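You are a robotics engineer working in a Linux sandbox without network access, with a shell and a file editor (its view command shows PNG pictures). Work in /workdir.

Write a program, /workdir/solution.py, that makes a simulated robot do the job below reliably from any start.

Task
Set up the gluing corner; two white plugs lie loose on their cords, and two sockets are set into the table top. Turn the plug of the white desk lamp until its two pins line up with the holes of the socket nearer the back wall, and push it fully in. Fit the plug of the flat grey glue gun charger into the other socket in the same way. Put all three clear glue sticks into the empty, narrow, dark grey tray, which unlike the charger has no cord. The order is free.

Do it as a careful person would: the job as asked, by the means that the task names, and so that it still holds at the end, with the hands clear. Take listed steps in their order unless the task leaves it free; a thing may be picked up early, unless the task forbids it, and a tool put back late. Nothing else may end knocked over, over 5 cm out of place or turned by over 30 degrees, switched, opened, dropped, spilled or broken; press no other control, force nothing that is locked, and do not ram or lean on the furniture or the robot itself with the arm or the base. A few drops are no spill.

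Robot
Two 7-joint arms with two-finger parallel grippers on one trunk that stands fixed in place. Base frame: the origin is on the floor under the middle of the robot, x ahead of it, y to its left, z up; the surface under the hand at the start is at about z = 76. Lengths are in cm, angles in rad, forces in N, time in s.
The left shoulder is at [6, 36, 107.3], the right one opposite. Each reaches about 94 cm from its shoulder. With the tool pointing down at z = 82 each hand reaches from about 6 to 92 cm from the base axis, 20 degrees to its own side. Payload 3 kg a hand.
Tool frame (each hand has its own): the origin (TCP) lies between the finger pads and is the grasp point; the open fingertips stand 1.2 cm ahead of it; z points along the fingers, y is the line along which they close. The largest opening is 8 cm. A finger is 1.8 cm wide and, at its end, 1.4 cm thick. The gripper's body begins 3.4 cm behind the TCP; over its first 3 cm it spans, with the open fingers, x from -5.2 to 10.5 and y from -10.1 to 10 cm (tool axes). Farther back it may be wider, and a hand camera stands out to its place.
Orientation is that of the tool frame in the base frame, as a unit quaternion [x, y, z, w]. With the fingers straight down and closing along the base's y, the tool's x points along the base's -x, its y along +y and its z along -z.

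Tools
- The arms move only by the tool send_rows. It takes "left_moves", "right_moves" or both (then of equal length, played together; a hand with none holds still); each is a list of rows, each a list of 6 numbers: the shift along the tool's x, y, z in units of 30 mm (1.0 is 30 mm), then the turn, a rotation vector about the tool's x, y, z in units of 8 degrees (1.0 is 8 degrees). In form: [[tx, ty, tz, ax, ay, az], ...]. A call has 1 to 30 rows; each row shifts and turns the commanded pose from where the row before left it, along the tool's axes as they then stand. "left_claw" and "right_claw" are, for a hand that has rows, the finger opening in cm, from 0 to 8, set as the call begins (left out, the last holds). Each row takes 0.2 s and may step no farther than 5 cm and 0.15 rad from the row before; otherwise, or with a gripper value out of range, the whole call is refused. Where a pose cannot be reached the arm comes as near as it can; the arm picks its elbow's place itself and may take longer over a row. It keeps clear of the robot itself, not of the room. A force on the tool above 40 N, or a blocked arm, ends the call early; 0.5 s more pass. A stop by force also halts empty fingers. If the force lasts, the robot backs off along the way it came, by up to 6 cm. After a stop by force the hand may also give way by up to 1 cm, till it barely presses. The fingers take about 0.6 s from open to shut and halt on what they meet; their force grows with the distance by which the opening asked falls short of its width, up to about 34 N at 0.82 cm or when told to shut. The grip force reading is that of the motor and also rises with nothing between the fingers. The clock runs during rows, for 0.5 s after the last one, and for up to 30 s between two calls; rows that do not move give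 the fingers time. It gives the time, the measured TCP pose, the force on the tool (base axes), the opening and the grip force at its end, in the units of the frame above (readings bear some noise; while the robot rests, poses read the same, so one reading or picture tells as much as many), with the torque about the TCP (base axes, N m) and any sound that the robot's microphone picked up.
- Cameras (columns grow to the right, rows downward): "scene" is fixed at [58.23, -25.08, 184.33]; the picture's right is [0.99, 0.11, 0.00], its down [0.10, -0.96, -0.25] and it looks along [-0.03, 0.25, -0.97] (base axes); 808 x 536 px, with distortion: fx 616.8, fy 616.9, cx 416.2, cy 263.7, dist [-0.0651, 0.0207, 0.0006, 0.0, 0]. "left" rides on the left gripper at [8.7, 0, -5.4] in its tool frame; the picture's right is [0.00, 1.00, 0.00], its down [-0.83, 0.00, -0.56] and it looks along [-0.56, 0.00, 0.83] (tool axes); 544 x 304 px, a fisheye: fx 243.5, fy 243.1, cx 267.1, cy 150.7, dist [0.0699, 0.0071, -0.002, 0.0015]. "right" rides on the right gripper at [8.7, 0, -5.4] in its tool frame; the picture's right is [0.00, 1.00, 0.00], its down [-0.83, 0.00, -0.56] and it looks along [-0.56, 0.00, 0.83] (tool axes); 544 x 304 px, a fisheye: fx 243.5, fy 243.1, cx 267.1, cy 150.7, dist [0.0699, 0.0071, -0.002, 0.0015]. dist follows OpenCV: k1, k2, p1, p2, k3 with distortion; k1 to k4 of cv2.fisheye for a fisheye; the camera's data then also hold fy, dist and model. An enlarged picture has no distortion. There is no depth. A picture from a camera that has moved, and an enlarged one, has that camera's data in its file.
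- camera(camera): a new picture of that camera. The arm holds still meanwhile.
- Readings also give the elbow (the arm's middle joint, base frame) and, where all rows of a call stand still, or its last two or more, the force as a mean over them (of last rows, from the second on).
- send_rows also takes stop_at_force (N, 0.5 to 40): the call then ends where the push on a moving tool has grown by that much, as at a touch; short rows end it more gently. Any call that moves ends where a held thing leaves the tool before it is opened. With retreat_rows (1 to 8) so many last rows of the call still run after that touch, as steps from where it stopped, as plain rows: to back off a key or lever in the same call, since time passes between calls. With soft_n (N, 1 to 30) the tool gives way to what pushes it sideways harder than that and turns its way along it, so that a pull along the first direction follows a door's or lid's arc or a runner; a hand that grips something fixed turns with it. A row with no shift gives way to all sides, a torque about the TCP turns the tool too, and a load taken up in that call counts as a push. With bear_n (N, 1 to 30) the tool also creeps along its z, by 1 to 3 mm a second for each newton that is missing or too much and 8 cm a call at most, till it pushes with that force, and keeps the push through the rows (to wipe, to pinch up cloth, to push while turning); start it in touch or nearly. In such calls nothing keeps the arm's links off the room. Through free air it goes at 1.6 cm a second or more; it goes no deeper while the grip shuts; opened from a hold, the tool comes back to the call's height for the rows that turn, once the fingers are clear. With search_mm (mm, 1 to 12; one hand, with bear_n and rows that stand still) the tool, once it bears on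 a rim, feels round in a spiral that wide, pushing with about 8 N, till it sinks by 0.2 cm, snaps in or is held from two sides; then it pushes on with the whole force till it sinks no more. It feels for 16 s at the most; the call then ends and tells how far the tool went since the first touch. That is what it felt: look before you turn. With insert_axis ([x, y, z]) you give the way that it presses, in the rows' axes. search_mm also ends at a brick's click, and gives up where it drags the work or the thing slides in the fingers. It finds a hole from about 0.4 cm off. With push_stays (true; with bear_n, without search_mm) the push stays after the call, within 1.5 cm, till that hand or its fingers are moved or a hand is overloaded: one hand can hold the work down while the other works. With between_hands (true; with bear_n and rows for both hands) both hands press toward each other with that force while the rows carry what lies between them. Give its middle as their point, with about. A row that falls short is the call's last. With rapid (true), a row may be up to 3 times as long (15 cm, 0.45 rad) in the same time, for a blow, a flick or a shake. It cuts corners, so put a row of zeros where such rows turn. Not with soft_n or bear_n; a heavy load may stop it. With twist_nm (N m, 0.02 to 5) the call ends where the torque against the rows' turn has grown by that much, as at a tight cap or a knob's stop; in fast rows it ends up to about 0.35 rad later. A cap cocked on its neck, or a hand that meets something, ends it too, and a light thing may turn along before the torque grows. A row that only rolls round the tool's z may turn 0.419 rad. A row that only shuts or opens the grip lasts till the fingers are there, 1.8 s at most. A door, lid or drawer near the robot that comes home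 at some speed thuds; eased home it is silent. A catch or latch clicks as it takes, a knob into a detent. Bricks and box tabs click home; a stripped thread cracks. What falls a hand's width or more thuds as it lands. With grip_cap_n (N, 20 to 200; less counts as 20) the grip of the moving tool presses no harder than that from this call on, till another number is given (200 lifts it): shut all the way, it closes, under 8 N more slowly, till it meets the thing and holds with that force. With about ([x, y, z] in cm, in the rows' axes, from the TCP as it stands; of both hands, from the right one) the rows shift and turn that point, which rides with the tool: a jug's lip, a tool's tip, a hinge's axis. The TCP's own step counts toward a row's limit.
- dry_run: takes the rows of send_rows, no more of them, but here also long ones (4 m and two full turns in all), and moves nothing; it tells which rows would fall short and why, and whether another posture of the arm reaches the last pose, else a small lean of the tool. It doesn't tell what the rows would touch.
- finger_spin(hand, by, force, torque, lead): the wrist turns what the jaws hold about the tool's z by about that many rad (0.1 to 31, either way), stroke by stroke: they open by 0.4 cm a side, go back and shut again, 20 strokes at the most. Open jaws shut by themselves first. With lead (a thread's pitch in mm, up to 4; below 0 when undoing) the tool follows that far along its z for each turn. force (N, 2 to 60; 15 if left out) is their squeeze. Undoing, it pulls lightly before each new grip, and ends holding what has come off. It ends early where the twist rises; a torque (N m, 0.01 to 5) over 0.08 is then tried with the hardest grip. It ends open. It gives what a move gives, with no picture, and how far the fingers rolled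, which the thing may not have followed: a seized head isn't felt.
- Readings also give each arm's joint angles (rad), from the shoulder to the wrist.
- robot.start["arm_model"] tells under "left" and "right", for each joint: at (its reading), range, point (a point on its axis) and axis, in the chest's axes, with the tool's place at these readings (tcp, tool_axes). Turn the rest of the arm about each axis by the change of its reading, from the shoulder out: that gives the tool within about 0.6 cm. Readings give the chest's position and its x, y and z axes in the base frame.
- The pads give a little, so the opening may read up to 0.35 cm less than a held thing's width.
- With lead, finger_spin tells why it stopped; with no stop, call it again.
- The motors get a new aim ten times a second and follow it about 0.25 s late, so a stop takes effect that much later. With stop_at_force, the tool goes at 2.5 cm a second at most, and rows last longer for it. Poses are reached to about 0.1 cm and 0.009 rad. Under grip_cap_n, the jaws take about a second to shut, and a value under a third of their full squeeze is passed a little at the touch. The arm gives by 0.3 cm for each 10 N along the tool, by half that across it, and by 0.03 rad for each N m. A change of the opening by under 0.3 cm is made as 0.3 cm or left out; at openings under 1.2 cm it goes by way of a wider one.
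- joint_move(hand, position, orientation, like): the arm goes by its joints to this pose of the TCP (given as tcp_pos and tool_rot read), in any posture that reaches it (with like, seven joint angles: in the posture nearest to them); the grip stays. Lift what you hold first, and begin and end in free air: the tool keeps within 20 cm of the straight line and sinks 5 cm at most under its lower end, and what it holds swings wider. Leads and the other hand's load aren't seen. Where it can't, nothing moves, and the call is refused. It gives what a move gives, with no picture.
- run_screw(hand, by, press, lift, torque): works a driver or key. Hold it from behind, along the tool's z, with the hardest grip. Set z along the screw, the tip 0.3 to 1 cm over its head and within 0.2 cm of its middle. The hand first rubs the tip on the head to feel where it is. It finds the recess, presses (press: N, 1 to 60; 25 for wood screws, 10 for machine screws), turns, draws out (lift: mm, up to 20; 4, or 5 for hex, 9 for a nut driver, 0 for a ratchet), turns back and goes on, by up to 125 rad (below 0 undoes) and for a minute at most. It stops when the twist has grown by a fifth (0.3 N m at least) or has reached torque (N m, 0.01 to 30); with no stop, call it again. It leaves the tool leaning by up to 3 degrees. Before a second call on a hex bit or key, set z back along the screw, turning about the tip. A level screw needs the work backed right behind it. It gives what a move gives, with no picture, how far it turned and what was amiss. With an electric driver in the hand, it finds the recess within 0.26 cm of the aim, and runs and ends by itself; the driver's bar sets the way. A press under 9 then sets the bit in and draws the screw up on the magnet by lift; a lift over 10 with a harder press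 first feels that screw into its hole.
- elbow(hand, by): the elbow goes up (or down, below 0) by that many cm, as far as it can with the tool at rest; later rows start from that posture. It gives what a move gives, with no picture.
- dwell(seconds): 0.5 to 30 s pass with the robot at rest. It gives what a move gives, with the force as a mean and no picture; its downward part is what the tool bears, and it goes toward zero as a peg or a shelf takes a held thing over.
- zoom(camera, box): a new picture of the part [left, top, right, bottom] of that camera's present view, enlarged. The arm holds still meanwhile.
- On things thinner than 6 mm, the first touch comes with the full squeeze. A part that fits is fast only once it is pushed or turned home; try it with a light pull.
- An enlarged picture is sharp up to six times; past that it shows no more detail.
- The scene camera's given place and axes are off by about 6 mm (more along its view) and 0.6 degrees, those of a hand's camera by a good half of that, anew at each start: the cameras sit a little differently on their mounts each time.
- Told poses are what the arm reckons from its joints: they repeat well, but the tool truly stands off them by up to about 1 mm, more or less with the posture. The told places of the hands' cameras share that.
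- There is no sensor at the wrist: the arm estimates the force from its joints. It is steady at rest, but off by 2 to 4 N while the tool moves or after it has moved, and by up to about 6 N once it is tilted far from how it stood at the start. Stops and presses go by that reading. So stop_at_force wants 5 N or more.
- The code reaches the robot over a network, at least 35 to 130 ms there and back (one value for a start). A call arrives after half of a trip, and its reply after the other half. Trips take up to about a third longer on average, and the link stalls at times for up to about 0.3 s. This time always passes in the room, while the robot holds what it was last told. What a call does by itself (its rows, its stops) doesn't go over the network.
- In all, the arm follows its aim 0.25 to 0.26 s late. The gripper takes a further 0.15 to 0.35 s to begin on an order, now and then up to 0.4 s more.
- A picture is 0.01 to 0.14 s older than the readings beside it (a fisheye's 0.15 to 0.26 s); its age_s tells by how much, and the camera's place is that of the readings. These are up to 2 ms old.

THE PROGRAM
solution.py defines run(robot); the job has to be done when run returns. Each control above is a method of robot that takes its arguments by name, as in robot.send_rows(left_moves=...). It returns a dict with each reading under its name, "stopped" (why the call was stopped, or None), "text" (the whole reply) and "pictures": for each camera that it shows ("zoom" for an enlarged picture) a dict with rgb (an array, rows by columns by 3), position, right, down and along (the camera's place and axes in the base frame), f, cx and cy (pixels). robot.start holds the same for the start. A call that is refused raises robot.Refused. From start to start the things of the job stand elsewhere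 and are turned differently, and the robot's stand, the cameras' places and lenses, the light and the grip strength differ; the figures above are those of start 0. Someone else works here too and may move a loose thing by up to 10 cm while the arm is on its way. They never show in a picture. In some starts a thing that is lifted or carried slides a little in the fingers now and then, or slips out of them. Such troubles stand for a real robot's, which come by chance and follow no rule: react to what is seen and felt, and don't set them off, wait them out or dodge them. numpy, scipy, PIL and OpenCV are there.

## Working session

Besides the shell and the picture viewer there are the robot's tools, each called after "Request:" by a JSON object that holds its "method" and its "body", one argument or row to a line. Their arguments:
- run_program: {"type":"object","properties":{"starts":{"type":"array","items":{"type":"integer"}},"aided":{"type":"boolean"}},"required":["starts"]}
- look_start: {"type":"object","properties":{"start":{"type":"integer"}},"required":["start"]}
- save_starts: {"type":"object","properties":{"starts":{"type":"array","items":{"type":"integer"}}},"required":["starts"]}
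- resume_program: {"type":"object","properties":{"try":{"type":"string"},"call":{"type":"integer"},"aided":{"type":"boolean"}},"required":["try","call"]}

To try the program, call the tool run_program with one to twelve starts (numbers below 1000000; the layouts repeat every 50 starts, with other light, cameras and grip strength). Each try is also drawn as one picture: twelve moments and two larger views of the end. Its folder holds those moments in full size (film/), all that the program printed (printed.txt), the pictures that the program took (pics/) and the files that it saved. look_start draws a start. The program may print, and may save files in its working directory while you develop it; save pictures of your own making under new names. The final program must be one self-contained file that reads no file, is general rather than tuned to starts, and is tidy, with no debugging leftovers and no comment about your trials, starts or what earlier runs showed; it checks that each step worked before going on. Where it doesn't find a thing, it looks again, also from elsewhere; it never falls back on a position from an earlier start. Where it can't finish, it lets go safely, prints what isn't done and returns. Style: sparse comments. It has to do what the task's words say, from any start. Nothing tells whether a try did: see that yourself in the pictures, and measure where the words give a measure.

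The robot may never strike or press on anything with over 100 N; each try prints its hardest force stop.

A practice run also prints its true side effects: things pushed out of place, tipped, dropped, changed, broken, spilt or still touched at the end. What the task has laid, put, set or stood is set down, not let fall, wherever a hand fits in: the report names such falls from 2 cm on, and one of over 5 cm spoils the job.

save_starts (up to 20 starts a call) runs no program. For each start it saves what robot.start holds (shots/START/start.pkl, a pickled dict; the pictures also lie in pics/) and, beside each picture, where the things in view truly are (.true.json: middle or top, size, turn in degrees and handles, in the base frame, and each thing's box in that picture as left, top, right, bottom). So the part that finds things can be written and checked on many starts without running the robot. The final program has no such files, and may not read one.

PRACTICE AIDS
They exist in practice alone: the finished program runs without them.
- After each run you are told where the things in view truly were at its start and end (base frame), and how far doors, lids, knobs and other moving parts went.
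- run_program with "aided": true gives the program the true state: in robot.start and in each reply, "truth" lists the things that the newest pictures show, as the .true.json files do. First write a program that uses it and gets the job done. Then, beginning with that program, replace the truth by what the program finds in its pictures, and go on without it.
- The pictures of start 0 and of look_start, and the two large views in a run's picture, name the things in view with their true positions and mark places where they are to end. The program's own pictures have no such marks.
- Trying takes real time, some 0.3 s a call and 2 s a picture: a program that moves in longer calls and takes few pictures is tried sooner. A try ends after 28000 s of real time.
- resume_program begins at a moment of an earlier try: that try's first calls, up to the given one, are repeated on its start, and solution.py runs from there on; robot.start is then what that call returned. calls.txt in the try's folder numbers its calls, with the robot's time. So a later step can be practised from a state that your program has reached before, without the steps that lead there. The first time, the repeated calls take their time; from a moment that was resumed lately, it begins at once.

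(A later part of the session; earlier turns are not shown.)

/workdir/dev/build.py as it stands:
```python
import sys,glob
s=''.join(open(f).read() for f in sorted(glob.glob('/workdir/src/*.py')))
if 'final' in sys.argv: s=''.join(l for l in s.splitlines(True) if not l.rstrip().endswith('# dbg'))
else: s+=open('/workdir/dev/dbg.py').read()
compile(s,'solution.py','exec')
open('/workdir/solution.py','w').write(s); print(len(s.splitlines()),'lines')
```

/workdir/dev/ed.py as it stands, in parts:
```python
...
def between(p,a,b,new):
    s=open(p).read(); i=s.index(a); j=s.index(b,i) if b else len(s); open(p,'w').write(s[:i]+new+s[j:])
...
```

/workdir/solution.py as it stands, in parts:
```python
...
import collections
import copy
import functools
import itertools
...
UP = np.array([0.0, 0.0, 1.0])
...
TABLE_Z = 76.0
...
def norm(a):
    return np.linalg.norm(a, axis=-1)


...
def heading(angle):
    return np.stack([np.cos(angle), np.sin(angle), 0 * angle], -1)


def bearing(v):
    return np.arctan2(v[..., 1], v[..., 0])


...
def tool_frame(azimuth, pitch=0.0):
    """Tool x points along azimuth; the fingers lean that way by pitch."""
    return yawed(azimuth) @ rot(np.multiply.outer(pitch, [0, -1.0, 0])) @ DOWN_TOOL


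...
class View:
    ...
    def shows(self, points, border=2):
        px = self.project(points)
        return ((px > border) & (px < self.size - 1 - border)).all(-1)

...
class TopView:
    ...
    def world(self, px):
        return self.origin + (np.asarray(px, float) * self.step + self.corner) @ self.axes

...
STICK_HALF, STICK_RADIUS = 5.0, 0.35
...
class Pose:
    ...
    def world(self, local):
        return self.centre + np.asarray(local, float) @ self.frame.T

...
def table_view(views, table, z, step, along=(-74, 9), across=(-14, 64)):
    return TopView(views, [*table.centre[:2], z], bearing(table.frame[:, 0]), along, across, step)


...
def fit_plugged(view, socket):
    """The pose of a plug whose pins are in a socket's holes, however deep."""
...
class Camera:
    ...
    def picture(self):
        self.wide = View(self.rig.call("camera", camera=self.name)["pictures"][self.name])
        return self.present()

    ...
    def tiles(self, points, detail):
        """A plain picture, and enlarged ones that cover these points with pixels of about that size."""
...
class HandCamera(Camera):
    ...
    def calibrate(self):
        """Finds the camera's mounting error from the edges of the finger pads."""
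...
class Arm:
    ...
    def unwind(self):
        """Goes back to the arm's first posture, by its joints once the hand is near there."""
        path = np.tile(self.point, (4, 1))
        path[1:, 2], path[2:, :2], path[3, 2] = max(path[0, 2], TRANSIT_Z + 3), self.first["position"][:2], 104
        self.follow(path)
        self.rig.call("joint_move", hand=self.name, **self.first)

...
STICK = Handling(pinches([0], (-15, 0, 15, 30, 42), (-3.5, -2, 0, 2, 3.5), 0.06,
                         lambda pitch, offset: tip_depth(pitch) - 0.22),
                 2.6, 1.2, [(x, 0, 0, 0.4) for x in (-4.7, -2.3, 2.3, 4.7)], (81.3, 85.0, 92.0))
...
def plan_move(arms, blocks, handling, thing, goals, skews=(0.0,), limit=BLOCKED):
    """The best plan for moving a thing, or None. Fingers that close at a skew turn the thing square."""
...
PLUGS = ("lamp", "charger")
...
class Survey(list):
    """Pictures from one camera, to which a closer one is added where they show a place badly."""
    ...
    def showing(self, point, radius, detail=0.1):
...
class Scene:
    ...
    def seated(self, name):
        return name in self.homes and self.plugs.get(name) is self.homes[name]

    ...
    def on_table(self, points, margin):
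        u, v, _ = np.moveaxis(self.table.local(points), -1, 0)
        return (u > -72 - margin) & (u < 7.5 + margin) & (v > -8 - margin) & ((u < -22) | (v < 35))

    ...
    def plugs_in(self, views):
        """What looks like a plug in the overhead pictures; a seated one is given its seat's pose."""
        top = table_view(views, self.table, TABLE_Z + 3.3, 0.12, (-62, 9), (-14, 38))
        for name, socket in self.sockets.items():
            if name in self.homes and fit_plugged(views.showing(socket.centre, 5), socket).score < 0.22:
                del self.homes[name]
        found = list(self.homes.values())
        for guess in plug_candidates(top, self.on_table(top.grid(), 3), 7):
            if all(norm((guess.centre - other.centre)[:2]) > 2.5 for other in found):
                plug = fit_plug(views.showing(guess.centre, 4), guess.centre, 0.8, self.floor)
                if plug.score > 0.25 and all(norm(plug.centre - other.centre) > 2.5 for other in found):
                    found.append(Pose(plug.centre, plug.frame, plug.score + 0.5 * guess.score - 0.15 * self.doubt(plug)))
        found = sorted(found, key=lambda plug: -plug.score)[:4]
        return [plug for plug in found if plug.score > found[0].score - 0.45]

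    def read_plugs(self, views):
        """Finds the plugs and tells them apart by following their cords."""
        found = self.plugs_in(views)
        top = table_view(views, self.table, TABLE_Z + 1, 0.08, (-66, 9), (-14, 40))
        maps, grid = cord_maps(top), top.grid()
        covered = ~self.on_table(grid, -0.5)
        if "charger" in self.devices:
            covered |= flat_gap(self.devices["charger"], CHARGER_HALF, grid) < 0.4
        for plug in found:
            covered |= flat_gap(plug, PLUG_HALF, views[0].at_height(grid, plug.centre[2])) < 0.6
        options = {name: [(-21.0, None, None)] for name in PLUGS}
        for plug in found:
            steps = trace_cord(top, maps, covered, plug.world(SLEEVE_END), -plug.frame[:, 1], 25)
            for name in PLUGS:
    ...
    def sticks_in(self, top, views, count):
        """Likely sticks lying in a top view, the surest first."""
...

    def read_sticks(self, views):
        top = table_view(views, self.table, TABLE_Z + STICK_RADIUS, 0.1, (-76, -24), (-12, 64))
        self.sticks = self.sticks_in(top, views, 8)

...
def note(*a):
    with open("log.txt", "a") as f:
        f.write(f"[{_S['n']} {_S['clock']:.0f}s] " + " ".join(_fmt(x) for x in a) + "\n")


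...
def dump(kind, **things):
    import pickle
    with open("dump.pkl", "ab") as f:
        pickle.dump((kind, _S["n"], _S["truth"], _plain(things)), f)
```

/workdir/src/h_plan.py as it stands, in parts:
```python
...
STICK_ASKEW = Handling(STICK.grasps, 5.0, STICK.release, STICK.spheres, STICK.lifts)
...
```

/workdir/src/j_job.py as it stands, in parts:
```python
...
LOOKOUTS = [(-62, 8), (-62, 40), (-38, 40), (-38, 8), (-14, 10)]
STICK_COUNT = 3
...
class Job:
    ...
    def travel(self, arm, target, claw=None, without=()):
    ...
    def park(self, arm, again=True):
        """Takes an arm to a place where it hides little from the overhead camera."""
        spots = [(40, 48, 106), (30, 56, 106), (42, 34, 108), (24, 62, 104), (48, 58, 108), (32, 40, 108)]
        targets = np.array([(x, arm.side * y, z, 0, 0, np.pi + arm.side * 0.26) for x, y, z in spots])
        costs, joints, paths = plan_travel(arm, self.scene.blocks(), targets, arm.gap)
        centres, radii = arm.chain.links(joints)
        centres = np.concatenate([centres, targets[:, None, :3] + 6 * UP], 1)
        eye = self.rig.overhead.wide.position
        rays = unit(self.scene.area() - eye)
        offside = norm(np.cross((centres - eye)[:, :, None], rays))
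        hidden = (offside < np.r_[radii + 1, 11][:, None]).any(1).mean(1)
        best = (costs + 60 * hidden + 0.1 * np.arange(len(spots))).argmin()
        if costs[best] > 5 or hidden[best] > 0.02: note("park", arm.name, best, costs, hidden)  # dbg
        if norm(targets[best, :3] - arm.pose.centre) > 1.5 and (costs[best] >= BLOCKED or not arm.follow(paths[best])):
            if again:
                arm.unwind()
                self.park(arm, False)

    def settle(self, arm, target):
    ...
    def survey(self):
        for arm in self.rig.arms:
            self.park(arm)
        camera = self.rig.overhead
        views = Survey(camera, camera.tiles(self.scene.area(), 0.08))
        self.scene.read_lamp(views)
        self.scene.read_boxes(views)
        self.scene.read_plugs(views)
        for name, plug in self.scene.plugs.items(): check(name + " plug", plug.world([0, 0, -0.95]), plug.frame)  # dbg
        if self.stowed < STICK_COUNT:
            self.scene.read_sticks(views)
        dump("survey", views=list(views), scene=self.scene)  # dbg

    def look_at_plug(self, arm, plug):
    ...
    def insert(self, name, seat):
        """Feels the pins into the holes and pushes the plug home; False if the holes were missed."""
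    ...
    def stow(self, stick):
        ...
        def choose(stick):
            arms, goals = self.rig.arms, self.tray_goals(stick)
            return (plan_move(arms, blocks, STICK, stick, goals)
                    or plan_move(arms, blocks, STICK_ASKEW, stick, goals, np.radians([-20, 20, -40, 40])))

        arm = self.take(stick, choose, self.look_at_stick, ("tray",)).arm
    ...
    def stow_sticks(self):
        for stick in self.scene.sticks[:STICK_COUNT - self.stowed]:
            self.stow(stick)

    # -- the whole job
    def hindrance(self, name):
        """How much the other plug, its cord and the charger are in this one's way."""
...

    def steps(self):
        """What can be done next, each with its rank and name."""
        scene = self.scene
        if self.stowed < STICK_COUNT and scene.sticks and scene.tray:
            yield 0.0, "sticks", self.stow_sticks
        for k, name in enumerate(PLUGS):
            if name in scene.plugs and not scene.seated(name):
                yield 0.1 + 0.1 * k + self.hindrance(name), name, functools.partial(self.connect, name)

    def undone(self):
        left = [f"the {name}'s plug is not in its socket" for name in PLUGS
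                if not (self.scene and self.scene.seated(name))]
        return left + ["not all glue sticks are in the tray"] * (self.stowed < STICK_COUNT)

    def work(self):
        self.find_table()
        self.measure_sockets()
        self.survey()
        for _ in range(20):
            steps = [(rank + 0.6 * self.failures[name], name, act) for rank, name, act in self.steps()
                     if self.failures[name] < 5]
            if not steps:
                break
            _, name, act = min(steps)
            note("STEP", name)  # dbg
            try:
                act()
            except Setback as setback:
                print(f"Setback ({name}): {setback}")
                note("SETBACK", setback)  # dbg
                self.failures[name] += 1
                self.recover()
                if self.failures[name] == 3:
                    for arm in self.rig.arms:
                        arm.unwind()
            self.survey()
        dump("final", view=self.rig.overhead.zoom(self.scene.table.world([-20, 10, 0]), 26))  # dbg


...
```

```bash
cd /workdir && cat > /tmp/e5.py <<'E'
import sys; sys.path.insert(0,'dev'); from ed import *
sub(I,'''            if name in self.homes and fit_plugged(views.showing(socket.centre, 5), socket).score < 0.22:
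                del self.homes[name]
        found = list(self.homes.values())
''','''            if name in self.homes and views[0].shows(socket.centre, 20):
                if fit_plugged(views.showing(socket.centre, 5), socket).score < 0.22:
                    del self.homes[name]
        found = list(self.homes.values())
        found += [plug for plug in self.plugs.values() if plug not in found and not views[0].shows(plug.centre)]
''')
sub(I,'"""What looks like a plug in the overhead pictures;','"""What looks like a plug in these pictures;')
sub(I,'covered = ~self.on_table(grid, -0.5)','covered = ~(self.on_table(grid, -0.5) & top.seen)')
between(I,'    def read_sticks',None,'''    def read_sticks(self, views, least):
        top = table_view(views, self.table, TABLE_Z + STICK_RADIUS, 0.1, (-76, -24), (-12, 64))
        self.sticks = [stick for stick in self.sticks_in(top, views, 8) if stick.score > least]


''')
sub(J,'''        if self.stowed < STICK_COUNT:
            self.scene.read_sticks(views)
        dump("survey", views=list(views), scene=self.scene)  # dbg
''','''        self.scene.read_sticks(views, 0.8 * (self.stowed >= STICK_COUNT))
        dump("survey", views=list(views), scene=self.scene)  # dbg

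    def missing(self):
        """The readers for what is still needed but has not been seen."""
        scene = self.scene
        if len(scene.plugs) < len(PLUGS):
            yield scene.read_plugs
        if self.stowed < STICK_COUNT and not scene.tray:
            yield scene.read_boxes
        if self.stowed < STICK_COUNT and not scene.sticks:
            yield functools.partial(scene.read_sticks, least=0)

    def search(self, lookout):
        """Looks for what is missing with the nearer hand's camera, above the fingers in its picture."""
        spot, area = self.scene.table.world([*lookout, 0]), self.scene.area()
        arm, other = sorted(self.rig.arms, key=lambda arm: norm(spot - arm.chain.shoulder))
        out = bearing(spot - arm.chain.shoulder)
        self.park(other)
        self.travel(arm, Pose(spot - 6 * heading(out) + 26 * UP, tool_frame(out + np.pi)), 6.0)
        arm.camera.calibrate()
        views = Survey(arm.camera, arm.camera.tiles(area[norm(area - spot) < 18], 0.08))
        views[0].size = views[0].size * [1, 0.7]
        for read in self.missing():
            read(views)
        note("searched", lookout, list(self.missing()) == [])  # dbg
        dump("search", views=list(views), scene=self.scene)  # dbg
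''')
sub(J,'''        for stick in self.scene.sticks[:STICK_COUNT - self.stowed]:
            self.stow(stick)
''','''        for stick in self.scene.sticks[:max(STICK_COUNT - self.stowed, 1)]:
            self.stow(stick)
            self.failures["sticks"] = 0
''')
sub(J,'''            return (plan_move(arms, blocks, STICK, stick, goals)
                    or plan_move(arms, blocks, STICK_ASKEW, stick, goals, np.radians([-20, 20, -40, 40])))
''','''            plan = (plan_move(arms, blocks, STICK, stick, goals)
                    or plan_move(arms, blocks, STICK_ASKEW, stick, goals, np.radians([-20, 20, -40, 40])))
            scene.mirages += [stick.centre] * (plan is None)
            return plan
''')
between(J,'    def steps(self)','    def undone','''    def steps(self):
        """What can be done next, each with its rank and name."""
        scene, steps = self.scene, []
        if scene.sticks and scene.tray and self.stowed < STICK_COUNT + 2:
            steps.append((0.0, "sticks", self.stow_sticks))
        for k, name in enumerate(PLUGS):
            if name in scene.plugs and not scene.seated(name):
                steps.append((0.1 + 0.1 * k + self.hindrance(name), name, functools.partial(self.connect, name)))
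        return [(rank + 0.6 * self.failures[name], name, act) for rank, name, act in steps if self.failures[name] < 6]

    def next_step(self):
        self.survey()
        for lookout in LOOKOUTS:
            if not self.steps() and any(self.missing()):
                with contextlib.suppress(Setback):
                    self.search(lookout)
        return min(self.steps(), default=None)

''')
between(J,'        self.survey()\n        for _ in range(20)','            note("STEP"','''        for _, name, act in itertools.islice(iter(self.next_step, None), 24):
''')
sub(J,'''                        arm.unwind()
            self.survey()
''','''                        arm.unwind()
''')
sub(A,'import copy\n','import contextlib\nimport copy\n')
E
python3 /tmp/e5.py; python3 dev/build.py; sed -n '/def work/,$p' src/j_job.py; python3 -m pyflakes solution.py 2>&1 | head
```

```text
2348 lines
    def work(self):
        self.find_table()
        self.measure_sockets()
        for _, name, act in itertools.islice(iter(self.next_step, None), 24):
            note("STEP", name)  # dbg
            try:
                act()
            except Setback as setback:
                print(f"Setback ({name}): {setback}")
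                note("SETBACK", setback)  # dbg
                self.failures[name] += 1
                self.recover()
                if self.failures[name] == 3:
                    for arm in self.rig.arms:
                        arm.unwind()
        dump("final", view=self.rig.overhead.zoom(self.scene.table.world([-20, 10, 0]), 26))  # dbg


def run(robot):
    job = Job(robot)
    try:
        job.work()
    except Setback as setback:
        print("Giving up:", setback)
        job.recover()
    for line in job.undone():
        print("Not done:", line)
python3.13: No module named pyflakes
```

Request:
{"method": "run_program", "body": {
  "starts": [315,316,317,319,321,322,323,325,326,328,330,331],
  "aided": true
}}

```text
start 315: the program crashed; ended at 114 s after 74 calls; force stops 0; side effects: none; picture: runs/017_start315/film.png
truly, at the start (base frame, cm): glue gun charger plug middle [75.9, -36.5, 78.1], turned -128.0 degrees; socket middle [66.2, -38.7, 75.8], turned -134.0 degrees; craft lamp plug middle [74.5, -25.0, 78.1], turned -23.0 degrees; socket middle [80.3, -52.1, 75.8], turned -134.0 degrees; hot glue stick middle [66.5, 30.9, 76.3], turned 138.0 degrees; glue stick tray top [54.6, -2.6, 76.2], turned 93.0 degrees; hot glue stick middle [54.1, -18.6, 76.3], turned -32.0 degrees; hot glue stick middle [62.7, 21.3, 76.3], turned 81.0 degrees; spray paint button middle [63.4, -67.7, 104.4], slid to -0.0 (shut 0.0, open 0.2); glue gun charger cord middle [68.8, -28.5, 77.4]; silver spray paint middle [63.4, -67.7, 95.8], turned -134.0 degrees; polishing cloth middle [39.6, -63.3, 88.3], its own corners [[39.3, -44.9, 88.3], [21.8, -62.7, 88.3], [39.6, -80.6, 88.3], [57.1, -62.8, 88.4]], 100% lying open; glue stick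 tray middle [54.6, -2.6, 76.9], turned 93.0 degrees; craft lamp cord middle [79.8, -34.4, 77.4]; glue gun charger middle [69.1, -16.7, 77.0], turned -134.0 degrees; spray bottle middle [53.0, -77.2, 101.5], turned -134.0 degrees
truly, at the end (base frame, cm): glue gun charger plug middle [75.9, -36.5, 78.1], turned -128.0 degrees; socket middle [66.2, -38.7, 75.8], turned -134.0 degrees; craft lamp plug middle [74.5, -25.0, 78.1], turned -23.0 degrees; socket middle [80.3, -52.1, 75.8], turned -134.0 degrees; hot glue stick middle [52.9, -2.5, 76.6], turned 92.0 degrees; glue stick tray top [54.6, -2.6, 76.2], turned 93.0 degrees; hot glue stick middle [54.5, -2.6, 76.6], turned -87.0 degrees; hot glue stick middle [55.3, -2.5, 76.6], turned 93.0 degrees; glue gun charger cord middle [68.8, -28.5, 77.4]; glue gun charger middle [69.1, -16.7, 77.0], turned -134.0 degrees; craft lamp cord middle [79.8, -34.4, 77.4]; lamp key middle [91.9, -28.6, 78.0], slid to -0.0 (shut 0.0, open 0.2); craft lamp middle [95.3, -31.9, 95.9], turned -134.0 degrees; glue stick tray middle [54.6, -2.6, 76.9], turned 93.0 degrees; silicone glue mat middle [83.7, 3.5, 76.1], turned -131.0 degrees; plain butterfly candle holder middle [106.6, -15.0, 81.4], turned -142.0 degrees
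truly, parts that move: spray paint button slides from 0 (shut) to 2 (open) mm: -0 at the start, -0 to -0 on the way, -0 at the end; glue gun switch slides from 0 (shut) to 7 (open) mm: 0 at the start, 0 to 0 on the way, 0 at the end; lamp key slides from 0 (shut) to 2 (open) mm: -0 at the start, -0 to -0 on the way, -0 at the end; top craft chest drawer slides from 0 (shut) to 343 (open) mm: 0 at the start, 0 to 0 on the way, 0 at the end
Traceback (most recent call last):
  File "solution.py", line 2293, in run
    job.work()
    ~~~~~~~~^^
  File "solution.py", line 2278, in work
    act()
    ~~~^^
  File "solution.py", line 2051, in connect
    plan = self.take(squared(scene.plugs[name]), lambda plug: self.plan_plug(blocks, name, endings, plug),
  File "solution.py", line 1949, in take
    thing, looked = look(arm, thing), True
                    ~~~~^^^^^^^^^^^^
  File "solution.py", line 1894, in look_at_plug
    dump("plug", view=view, plug=plug, scene=self.scene)  # dbg
    ~~~~^^^^^^^^^^^^^^^^^^^^^^^^^^^^^^^^^^^^^^^^^^^^^^^^
  File "solution.py", line 2348, in dump
    pickle.dump((kind, _S["n"], _S["truth"], _plain(things)), f)
    ~~~~~~~~~~~^^^^^^^^^^^^^^^^^^^^^^^^^^^^^^^^^^^^^^^^^^^^^^^^^
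_pickle.PicklingError: Can't pickle <class '<run_path>.Cord'>: import of module '<run_path>' failed

start 316: the program crashed; ended at 56 s after 33 calls; force stops 0; side effects: none; picture: runs/017_start316/film.png
truly, at the start (base frame, cm): glue gun charger plug middle [63.4, -7.2, 78.1], turned -44.0 degrees; socket middle [75.6, -23.5, 75.8], turned -130.0 degrees; craft lamp plug middle [84.7, -13.5, 78.0], turned -121.0 degrees; socket middle [90.5, -36.0, 75.8], turned -130.0 degrees; hot glue stick middle [68.7, 33.8, 76.3], turned -59.0 degrees; glue stick tray top [64.5, 8.3, 76.2], turned -26.0 degrees; hot glue stick middle [43.2, -1.9, 76.3], turned -74.0 degrees; hot glue stick middle [57.6, 14.6, 76.3], turned 55.0 degrees; polishing cloth middle [50.6, -49.8, 88.3], its own corners [[49.2, -31.5, 88.3], [32.9, -50.4, 88.3], [51.8, -67.1, 88.3], [68.1, -48.2, 88.4]], 100% lying open; spray paint button middle [74.7, -52.7, 104.4], slid to -0.0 (shut 0.0, open 0.2); silver spray paint middle [74.7, -52.7, 95.8], turned -130.0 degrees; glue stick tray middle [64.5, 8.3, 76.9], turned -26.0 degrees; spray bottle middle [64.9, -62.8, 101.5], turned -130.0 degrees; glue gun charger cord middle [66.6, -9.5, 78.1]; silicone glue mat middle [90.3, 19.6, 76.1], turned -127.0 degrees; glue gun trigger middle [89.2, 50.6, 83.6], slid to -0.0 (shut 0.0, open 0.8)
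truly, at the end (base frame, cm): glue gun charger plug middle [63.4, -7.2, 78.1], turned -44.0 degrees; socket middle [75.6, -23.5, 75.8], turned -130.0 degrees; craft lamp plug middle [84.7, -13.5, 78.0], turned -121.0 degrees; socket middle [90.5, -36.0, 75.8], turned -130.0 degrees; hot glue stick middle [68.7, 33.8, 76.3], turned -59.0 degrees; glue stick tray top [64.5, 8.3, 76.2], turned -26.0 degrees; hot glue stick middle [43.2, -1.9, 76.3], turned -74.0 degrees; hot glue stick middle [57.6, 14.6, 76.3], turned 55.0 degrees; craft lamp cord middle [89.0, -16.6, 76.7]; glue gun charger middle [80.5, -3.6, 77.0], turned -163.0 degrees; lamp key middle [100.6, -11.8, 78.0], slid to -0.0 (shut 0.0, open 0.2); glue gun charger cord middle [66.6, -9.5, 78.1]; craft lamp middle [104.3, -14.9, 95.9], turned -130.0 degrees; glue stick tray middle [64.5, 8.3, 76.9], turned -26.0 degrees; silicone glue mat middle [90.3, 19.6, 76.1], turned -127.0 degrees; plain butterfly candle holder middle [114.4, 2.7, 81.4], turned -138.0 degrees
truly, parts that move: spray paint button slides from 0 (shut) to 2 (open) mm: -0 at the start, -0 to -0 on the way, -0 at the end; glue gun trigger slides from 0 (shut) to 8 (open) mm: -0 at the start, -0 to -0 on the way, -0 at the end; second left findings cabinet drawer slides from 0 (shut) to 125 (open) mm: 0 at the start, 0 to 0 on the way, 0 at the end; top left findings cabinet drawer slides from 0 (shut) to 125 (open) mm: 0 at the start, 0 to 0 on the way, 0 at the end; third left findings cabinet drawer slides from 0 (shut) to 125 (open) mm: 0 at the start, 0 to 0 on the way, 0 at the end; top craft chest drawer slides from 0 (shut) to 343 (open) mm: 0 at the start, 0 to 0 on the way, 0 at the end; lamp key slides from 0 (shut) to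 2 (open) mm: -0 at the start, -0 to -0 on the way, -0 at the end
Setback (sticks): the glue stick is not where it was
Traceback (most recent call last):
  File "solution.py", line 2293, in run
    job.work()
    ~~~~~~~~^^
  File "solution.py", line 2278, in work
    act()
    ~~~^^
  File "solution.py", line 2051, in connect
    plan = self.take(squared(scene.plugs[name]), lambda plug: self.plan_plug(blocks, name, endings, plug),
  File "solution.py", line 1949, in take
    thing, looked = look(arm, thing), True
                    ~~~~^^^^^^^^^^^^
  File "solution.py", line 1894, in look_at_plug
    dump("plug", view=view, plug=plug, scene=self.scene)  # dbg
    ~~~~^^^^^^^^^^^^^^^^^^^^^^^^^^^^^^^^^^^^^^^^^^^^^^^^
  File "solution.py", line 2348, in dump
    pickle.dump((kind, _S["n"], _S["truth"], _plain(things)), f)
    ~~~~~~~~~~~^^^^^^^^^^^^^^^^^^^^^^^^^^^^^^^^^^^^^^^^^^^^^^^^^
_pickle.PicklingError: Can't pickle <class '<run_path>.Cord'>: import of module '<run_path>' failed

start 317: the program crashed; ended at 109 s after 64 calls; force stops 0; side effects: none; picture: runs/017_start317/film.png
truly, at the start (base frame, cm): glue gun charger plug middle [46.7, -29.2, 78.1], turned -75.0 degrees; socket middle [70.9, -29.4, 75.8], turned -94.0 degrees; craft lamp plug middle [66.6, -13.3, 78.1], turned 98.0 degrees; socket middle [90.4, -30.6, 75.8], turned -94.0 degrees; hot glue stick middle [24.8, 24.4, 76.3], turned -133.0 degrees; glue stick tray top [37.6, -10.4, 76.2], turned 39.0 degrees; hot glue stick middle [49.0, -16.4, 76.3], turned -56.0 degrees; hot glue stick middle [30.7, 13.1, 76.3], turned 13.0 degrees; silicone glue mat middle [57.3, 14.1, 76.1], turned -91.0 degrees; glue gun charger cord middle [46.2, -25.4, 77.0]; glue gun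 charger middle [56.5, -14.1, 77.2], turned -127.0 degrees; polishing cloth middle [66.3, -65.4, 88.3], its own corners [[54.4, -51.5, 88.3], [52.4, -76.4, 88.3], [77.5, -78.6, 88.3], [79.5, -53.8, 88.4]], 100% lying open; spray paint button middle [87.4, -53.5, 104.4], slid to -0.0 (shut 0.0, open 0.2); silver spray paint middle [87.4, -53.5, 95.8], turned -94.0 degrees; lamp arm middle [84.6, 16.5, 117.2], turned to -60.0 degrees (shut -60.0, open 60.0); glue stick tray middle [37.6, -10.4, 76.9], turned 39.0 degrees
truly, at the end (base frame, cm): glue gun charger plug middle [46.7, -29.2, 78.1], turned -75.0 degrees; socket middle [70.9, -29.4, 75.8], turned -94.0 degrees; craft lamp plug middle [66.6, -13.3, 78.1], turned 98.0 degrees; socket middle [90.4, -30.6, 75.8], turned -94.0 degrees; hot glue stick middle [37.4, -10.9, 76.6], turned -141.0 degrees; glue stick tray top [38.1, -11.1, 76.2], turned 38.0 degrees; hot glue stick middle [49.0, -16.4, 76.3], turned -56.0 degrees; hot glue stick middle [38.2, -11.3, 76.6], turned 40.0 degrees; glue gun charger middle [56.5, -14.1, 77.2], turned -127.0 degrees; craft lamp cord middle [78.9, -14.7, 77.4]; lamp key middle [84.1, -5.2, 78.0], slid to -0.0 (shut 0.0, open 0.2); craft lamp middle [88.9, -5.5, 95.9], turned -94.0 degrees; glue gun trigger middle [38.1, 38.4, 83.6], slid to -0.0 (shut 0.0, open 0.8); cordless glue gun middle [37.9, 36.6, 82.4], turned -94.0 degrees; glue gun charger cord middle [46.2, -25.4, 77.0]; glue stick tray middle [38.1, -11.1, 76.9], turned 38.0 degrees
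truly, parts that move: spray paint button slides from 0 (shut) to 2 (open) mm: -0 at the start, -0 to -0 on the way, -0 at the end; lamp arm turns from -60 (shut) to 60 (open) degrees: -60 at the start, -60 to -60 on the way, -60 at the end; lamp key slides from 0 (shut) to 2 (open) mm: -0 at the start, -0 to -0 on the way, -0 at the end; glue gun trigger slides from 0 (shut) to 8 (open) mm: -0 at the start, -0 to -0 on the way, -0 at the end; glue gun switch slides from 0 (shut) to 7 (open) mm: 0 at the start, 0 to 0 on the way, 0 at the end
Setback (sticks): the glue stick is not where it was
Traceback (most recent call last):
  File "solution.py", line 2293, in run
    job.work()
    ~~~~~~~~^^
  File "solution.py", line 2278, in work
    act()
    ~~~^^
  File "solution.py", line 2051, in connect
    plan = self.take(squared(scene.plugs[name]), lambda plug: self.plan_plug(blocks, name, endings, plug),
  File "solution.py", line 1949, in take
    thing, looked = look(arm, thing), True
                    ~~~~^^^^^^^^^^^^
  File "solution.py", line 1894, in look_at_plug
    dump("plug", view=view, plug=plug, scene=self.scene)  # dbg
    ~~~~^^^^^^^^^^^^^^^^^^^^^^^^^^^^^^^^^^^^^^^^^^^^^^^^
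  File "solution.py", line 2348, in dump
    pickle.dump((kind, _S["n"], _S["truth"], _plain(things)), f)
    ~~~~~~~~~~~^^^^^^^^^^^^^^^^^^^^^^^^^^^^^^^^^^^^^^^^^^^^^^^^^
_pickle.PicklingError: Can't pickle <class '<run_path>.Cord'>: import of module '<run_path>' failed

start 319: the program crashed; ended at 108 s after 67 calls; force stops 0; side effects: none; picture: runs/017_start319/film.png
truly, at the start (base frame, cm): glue gun charger plug middle [77.1, -20.2, 78.1], turned -79.0 degrees; socket middle [69.0, -33.1, 75.8], turned -129.0 degrees; craft lamp plug middle [81.5, -34.3, 78.1], turned -68.0 degrees; socket middle [84.2, -45.2, 75.8], turned -129.0 degrees; hot glue stick middle [63.6, 14.2, 76.3], turned 28.0 degrees; glue stick tray top [51.5, 18.5, 76.2], turned -44.0 degrees; hot glue stick middle [30.8, -1.8, 76.3], turned 85.0 degrees; hot glue stick middle [55.8, 29.4, 76.3], turned 104.0 degrees; glue stick tray middle [51.5, 18.5, 76.9], turned -44.0 degrees; glue gun charger cord middle [69.5, -17.4, 77.0]; glue gun charger middle [63.5, -6.0, 77.0], turned -89.0 degrees; glue gun switch middle [82.4, 42.8, 89.1], slid to 0.0 (shut 0.0, open 0.7); glue gun trigger middle [81.2, 41.3, 83.6], slid to -0.0 (shut 0.0, open 0.8); silicone glue mat middle [82.9, 10.4, 76.1], turned -126.0 degrees; cordless glue gun middle [80.0, 39.9, 82.4], turned -129.0 degrees; polishing cloth middle [44.6, -59.8, 88.3], its own corners [[42.8, -41.6, 88.3], [26.9, -60.8, 88.3], [46.1, -77.1, 88.3], [62.0, -57.9, 88.4]], 100% lying open
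truly, at the end (base frame, cm): glue gun charger plug middle [77.1, -20.2, 78.1], turned -79.0 degrees; socket middle [69.0, -33.1, 75.8], turned -129.0 degrees; craft lamp plug middle [81.5, -34.3, 78.1], turned -68.0 degrees; socket middle [84.2, -45.2, 75.8], turned -129.0 degrees; hot glue stick middle [50.8, 18.0, 76.6], turned -45.0 degrees; glue stick tray top [51.6, 18.6, 76.2], turned -45.0 degrees; hot glue stick middle [51.9, 18.9, 76.6], turned 135.0 degrees; hot glue stick middle [50.3, 17.5, 76.6], turned 135.0 degrees; craft lamp cord middle [82.8, -34.1, 77.2]; craft lamp middle [97.5, -23.9, 95.9], turned -129.0 degrees; lamp key middle [93.8, -20.9, 78.0], slid to -0.0 (shut 0.0, open 0.2); glue gun charger cord middle [69.5, -17.4, 77.0]; silver spray paint middle [68.7, -62.3, 95.8], turned -129.0 degrees; glue gun charger middle [63.5, -6.0, 77.0], turned -89.0 degrees; spray paint button middle [68.7, -62.3, 104.4], slid to -0.0 (shut 0.0, open 0.2); plain butterfly candle holder middle [107.3, -6.1, 81.4], turned -137.0 degrees
truly, parts that move: glue gun switch slides from 0 (shut) to 7 (open) mm: 0 at the start, 0 to 0 on the way, 0 at the end; glue gun trigger slides from 0 (shut) to 8 (open) mm: -0 at the start, -0 to -0 on the way, -0 at the end; spray paint button slides from 0 (shut) to 2 (open) mm: -0 at the start, -0 to -0 on the way, -0 at the end; lamp key slides from 0 (shut) to 2 (open) mm: -0 at the start, -0 to -0 on the way, -0 at the end; top craft chest drawer slides from 0 (shut) to 343 (open) mm: 0 at the start, 0 to 0 on the way, 0 at the end
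Traceback (most recent call last):
  File "solution.py", line 2293, in run
    job.work()
    ~~~~~~~~^^
  File "solution.py", line 2278, in work
    act()
    ~~~^^
  File "solution.py", line 2051, in connect
    plan = self.take(squared(scene.plugs[name]), lambda plug: self.plan_plug(blocks, name, endings, plug),
  File "solution.py", line 1949, in take
    thing, looked = look(arm, thing), True
                    ~~~~^^^^^^^^^^^^
  File "solution.py", line 1894, in look_at_plug
    dump("plug", view=view, plug=plug, scene=self.scene)  # dbg
    ~~~~^^^^^^^^^^^^^^^^^^^^^^^^^^^^^^^^^^^^^^^^^^^^^^^^
  File "solution.py", line 2348, in dump
    pickle.dump((kind, _S["n"], _S["truth"], _plain(things)), f)
    ~~~~~~~~~~~^^^^^^^^^^^^^^^^^^^^^^^^^^^^^^^^^^^^^^^^^^^^^^^^^
_pickle.PicklingError: Can't pickle <class '<run_path>.Cord'>: import of module '<run_path>' failed

start 321: the program crashed; ended at 92 s after 58 calls; force stops 0; side effects: none; picture: runs/017_start321/film.png
truly, at the start (base frame, cm): glue gun charger plug middle [81.0, -25.0, 78.1], turned -177.0 degrees; socket middle [72.8, -19.7, 75.8], turned -94.0 degrees; craft lamp plug middle [74.9, -2.5, 78.1], turned -175.0 degrees; socket middle [92.2, -21.2, 75.8], turned -94.0 degrees; hot glue stick middle [34.7, 23.2, 76.3], turned -93.0 degrees; glue stick tray top [40.4, 8.2, 76.2], turned -3.0 degrees; hot glue stick middle [21.9, -20.0, 76.3], turned -89.0 degrees; hot glue stick middle [27.7, 6.7, 76.3], turned 138.0 degrees; silicone glue mat middle [59.8, 24.0, 76.1], turned -92.0 degrees; lamp arm middle [87.2, 26.0, 117.2], turned to -60.0 degrees (shut -60.0, open 60.0); polishing cloth middle [67.6, -55.6, 88.3], its own corners [[55.9, -41.5, 88.3], [53.5, -66.3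, 88.3], [78.6, -69.0, 88.3], [81.0, -44.2, 88.4]], 100% lying open; spray paint button middle [88.9, -44.0, 104.4], slid to -0.0 (shut 0.0, open 0.2); silver spray paint middle [88.9, -44.0, 95.8], turned -94.0 degrees; plain butterfly candle holder middle [89.3, 24.2, 81.4], turned -102.0 degrees; glue gun charger cord middle [76.6, -16.5, 77.9]; spray bottle trigger middle [87.1, -54.3, 110.5], turned to -0.0 degrees (shut 0.0, open 20.0)
truly, at the end (base frame, cm): glue gun charger plug middle [81.0, -25.0, 78.1], turned -177.0 degrees; socket middle [72.8, -19.7, 75.8], turned -94.0 degrees; craft lamp plug middle [74.9, -2.5, 78.1], turned -175.0 degrees; socket middle [92.2, -21.2, 75.8], turned -94.0 degrees; hot glue stick middle [40.3, 6.0, 76.6], turned -5.0 degrees; glue stick tray top [40.4, 8.1, 76.2], turned -3.0 degrees; hot glue stick middle [21.9, -20.0, 76.3], turned -89.0 degrees; hot glue stick middle [40.1, 8.7, 76.6], turned 176.0 degrees; craft lamp cord middle [81.4, -1.7, 77.1]; lamp key middle [86.4, 4.3, 78.0], slid to -0.0 (shut 0.0, open 0.2); glue gun charger middle [64.4, -9.1, 77.0], turned -38.0 degrees; glue gun charger cord middle [76.6, -16.5, 77.9]; craft lamp middle [91.2, 3.9, 95.9], turned -94.0 degrees; glue gun trigger middle [41.0, 48.7, 83.6], slid to -0.0 (shut 0.0, open 0.8); cordless glue gun middle [40.9, 46.8, 82.4], turned -94.0 degrees; plain butterfly candle holder middle [89.3, 24.2, 81.4], turned -102.0 degrees
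truly, parts that move: lamp arm turns from -60 (shut) to 60 (open) degrees: -60 at the start, -60 to -60 on the way, -60 at the end; spray paint button slides from 0 (shut) to 2 (open) mm: -0 at the start, -0 to -0 on the way, -0 at the end; spray bottle trigger turns from 0 (shut) to 20 (open) degrees: -0 at the start, -0 to -0 on the way, -0 at the end; lamp key slides from 0 (shut) to 2 (open) mm: -0 at the start, -0 to -0 on the way, -0 at the end; glue gun trigger slides from 0 (shut) to 8 (open) mm: -0 at the start, -0 to -0 on the way, -0 at the end
Setback (sticks): no grasp was found
Traceback (most recent call last):
  File "solution.py", line 2293, in run
    job.work()
    ~~~~~~~~^^
  File "solution.py", line 2278, in work
    act()
    ~~~^^
  File "solution.py", line 2051, in connect
    plan = self.take(squared(scene.plugs[name]), lambda plug: self.plan_plug(blocks, name, endings, plug),
  File "solution.py", line 1949, in take
    thing, looked = look(arm, thing), True
                    ~~~~^^^^^^^^^^^^
  File "solution.py", line 1894, in look_at_plug
    dump("plug", view=view, plug=plug, scene=self.scene)  # dbg
    ~~~~^^^^^^^^^^^^^^^^^^^^^^^^^^^^^^^^^^^^^^^^^^^^^^^^
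  File "solution.py", line 2348, in dump
    pickle.dump((kind, _S["n"], _S["truth"], _plain(things)), f)
    ~~~~~~~~~~~^^^^^^^^^^^^^^^^^^^^^^^^^^^^^^^^^^^^^^^^^^^^^^^^^
_pickle.PicklingError: Can't pickle <class '<run_path>.Cord'>: import of module '<run_path>' failed

start 322: the program crashed; ended at 127 s after 79 calls; force stops 0; side effects: none; picture: runs/017_start322/film.png
truly, at the start (base frame, cm): glue gun charger plug middle [50.2, -22.5, 78.1], turned 65.0 degrees; socket middle [71.7, -30.0, 75.8], turned -93.0 degrees; craft lamp plug middle [80.7, -24.4, 78.1], turned 146.0 degrees; socket middle [91.1, -31.0, 75.8], turned -93.0 degrees; hot glue stick middle [38.8, 2.5, 76.3], turned -140.0 degrees; glue stick tray top [41.7, -10.9, 76.2], turned -88.0 degrees; hot glue stick middle [41.2, -20.8, 76.3], turned -169.0 degrees; hot glue stick middle [32.3, -10.7, 76.3], turned -70.0 degrees; glue gun charger cord middle [58.3, -23.2, 77.2]; glue stick tray middle [41.7, -10.9, 76.9], turned -88.0 degrees; glue gun charger middle [59.6, -11.3, 77.0], turned -93.0 degrees; silicone glue mat middle [57.7, 13.4, 76.1], turned -91.0 degrees; polishing cloth middle [67.4, -65.9, 88.3], its own corners [[55.3, -52.2, 88.3], [53.5, -77.1, 88.3], [78.7, -79.1, 88.3], [80.4, -54.3, 88.4]], 100% lying open; lamp arm middle [85.0, 16.0, 117.2], turned to -60.0 degrees (shut -60.0, open 60.0); glue gun trigger middle [38.3, 37.6, 83.6], slid to -0.0 (shut 0.0, open 0.8)
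truly, at the end (base frame, cm): glue gun charger plug middle [50.2, -22.5, 78.1], turned 65.0 degrees; socket middle [71.7, -30.0, 75.8], turned -93.0 degrees; craft lamp plug middle [80.7, -24.4, 78.1], turned 146.0 degrees; socket middle [91.1, -31.0, 75.8], turned -93.0 degrees; hot glue stick middle [42.3, -11.1, 76.6], turned -87.0 degrees; glue stick tray top [41.4, -10.9, 76.2], turned -88.0 degrees; hot glue stick middle [41.4, -10.9, 76.5], turned -88.0 degrees; hot glue stick middle [39.7, -10.7, 76.6], turned -89.0 degrees; craft lamp cord middle [86.7, -20.0, 77.2]; lamp key middle [84.7, -5.6, 78.0], slid to -0.0 (shut 0.0, open 0.2); craft lamp middle [89.5, -5.9, 95.9], turned -93.0 degrees; glue gun trigger middle [38.3, 37.6, 83.6], slid to -0.0 (shut 0.0, open 0.8); glue gun charger cord middle [58.3, -23.2, 77.2]; cordless glue gun middle [38.2, 35.8, 82.4], turned -93.0 degrees; glue gun charger middle [59.6, -11.3, 77.0], turned -93.0 degrees; silver spray paint middle [88.4, -53.9, 95.8], turned -93.0 degrees
truly, parts that move: lamp arm turns from -60 (shut) to 60 (open) degrees: -60 at the start, -60 to -60 on the way, -60 at the end; glue gun trigger slides from 0 (shut) to 8 (open) mm: -0 at the start, -0 to -0 on the way, -0 at the end; spray paint button slides from 0 (shut) to 2 (open) mm: -0 at the start, -0 to -0 on the way, -0 at the end; lamp key slides from 0 (shut) to 2 (open) mm: -0 at the start, -0 to -0 on the way, -0 at the end; tweezers leg turns from 0 (shut) to 4 (open) degrees: -0 at the start, -0 to -0 on the way, -0 at the end; glue gun switch slides from 0 (shut) to 7 (open) mm: 0 at the start, 0 to 0 on the way, 0 at the end
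Traceback (most recent call last):
  File "solution.py", line 2293, in run
    job.work()
    ~~~~~~~~^^
  File "solution.py", line 2278, in work
    act()
    ~~~^^
  File "solution.py", line 2051, in connect
    plan = self.take(squared(scene.plugs[name]), lambda plug: self.plan_plug(blocks, name, endings, plug),
  File "solution.py", line 1949, in take
    thing, looked = look(arm, thing), True
                    ~~~~^^^^^^^^^^^^
  File "solution.py", line 1894, in look_at_plug
    dump("plug", view=view, plug=plug, scene=self.scene)  # dbg
    ~~~~^^^^^^^^^^^^^^^^^^^^^^^^^^^^^^^^^^^^^^^^^^^^^^^^
  File "solution.py", line 2348, in dump
    pickle.dump((kind, _S["n"], _S["truth"], _plain(things)), f)
    ~~~~~~~~~~~^^^^^^^^^^^^^^^^^^^^^^^^^^^^^^^^^^^^^^^^^^^^^^^^^
_pickle.PicklingError: Can't pickle <class '<run_path>.Cord'>: import of module '<run_path>' failed

start 323: the program crashed; ended at 110 s after 67 calls; force stops 0; side effects: none; picture: runs/017_start323/film.png
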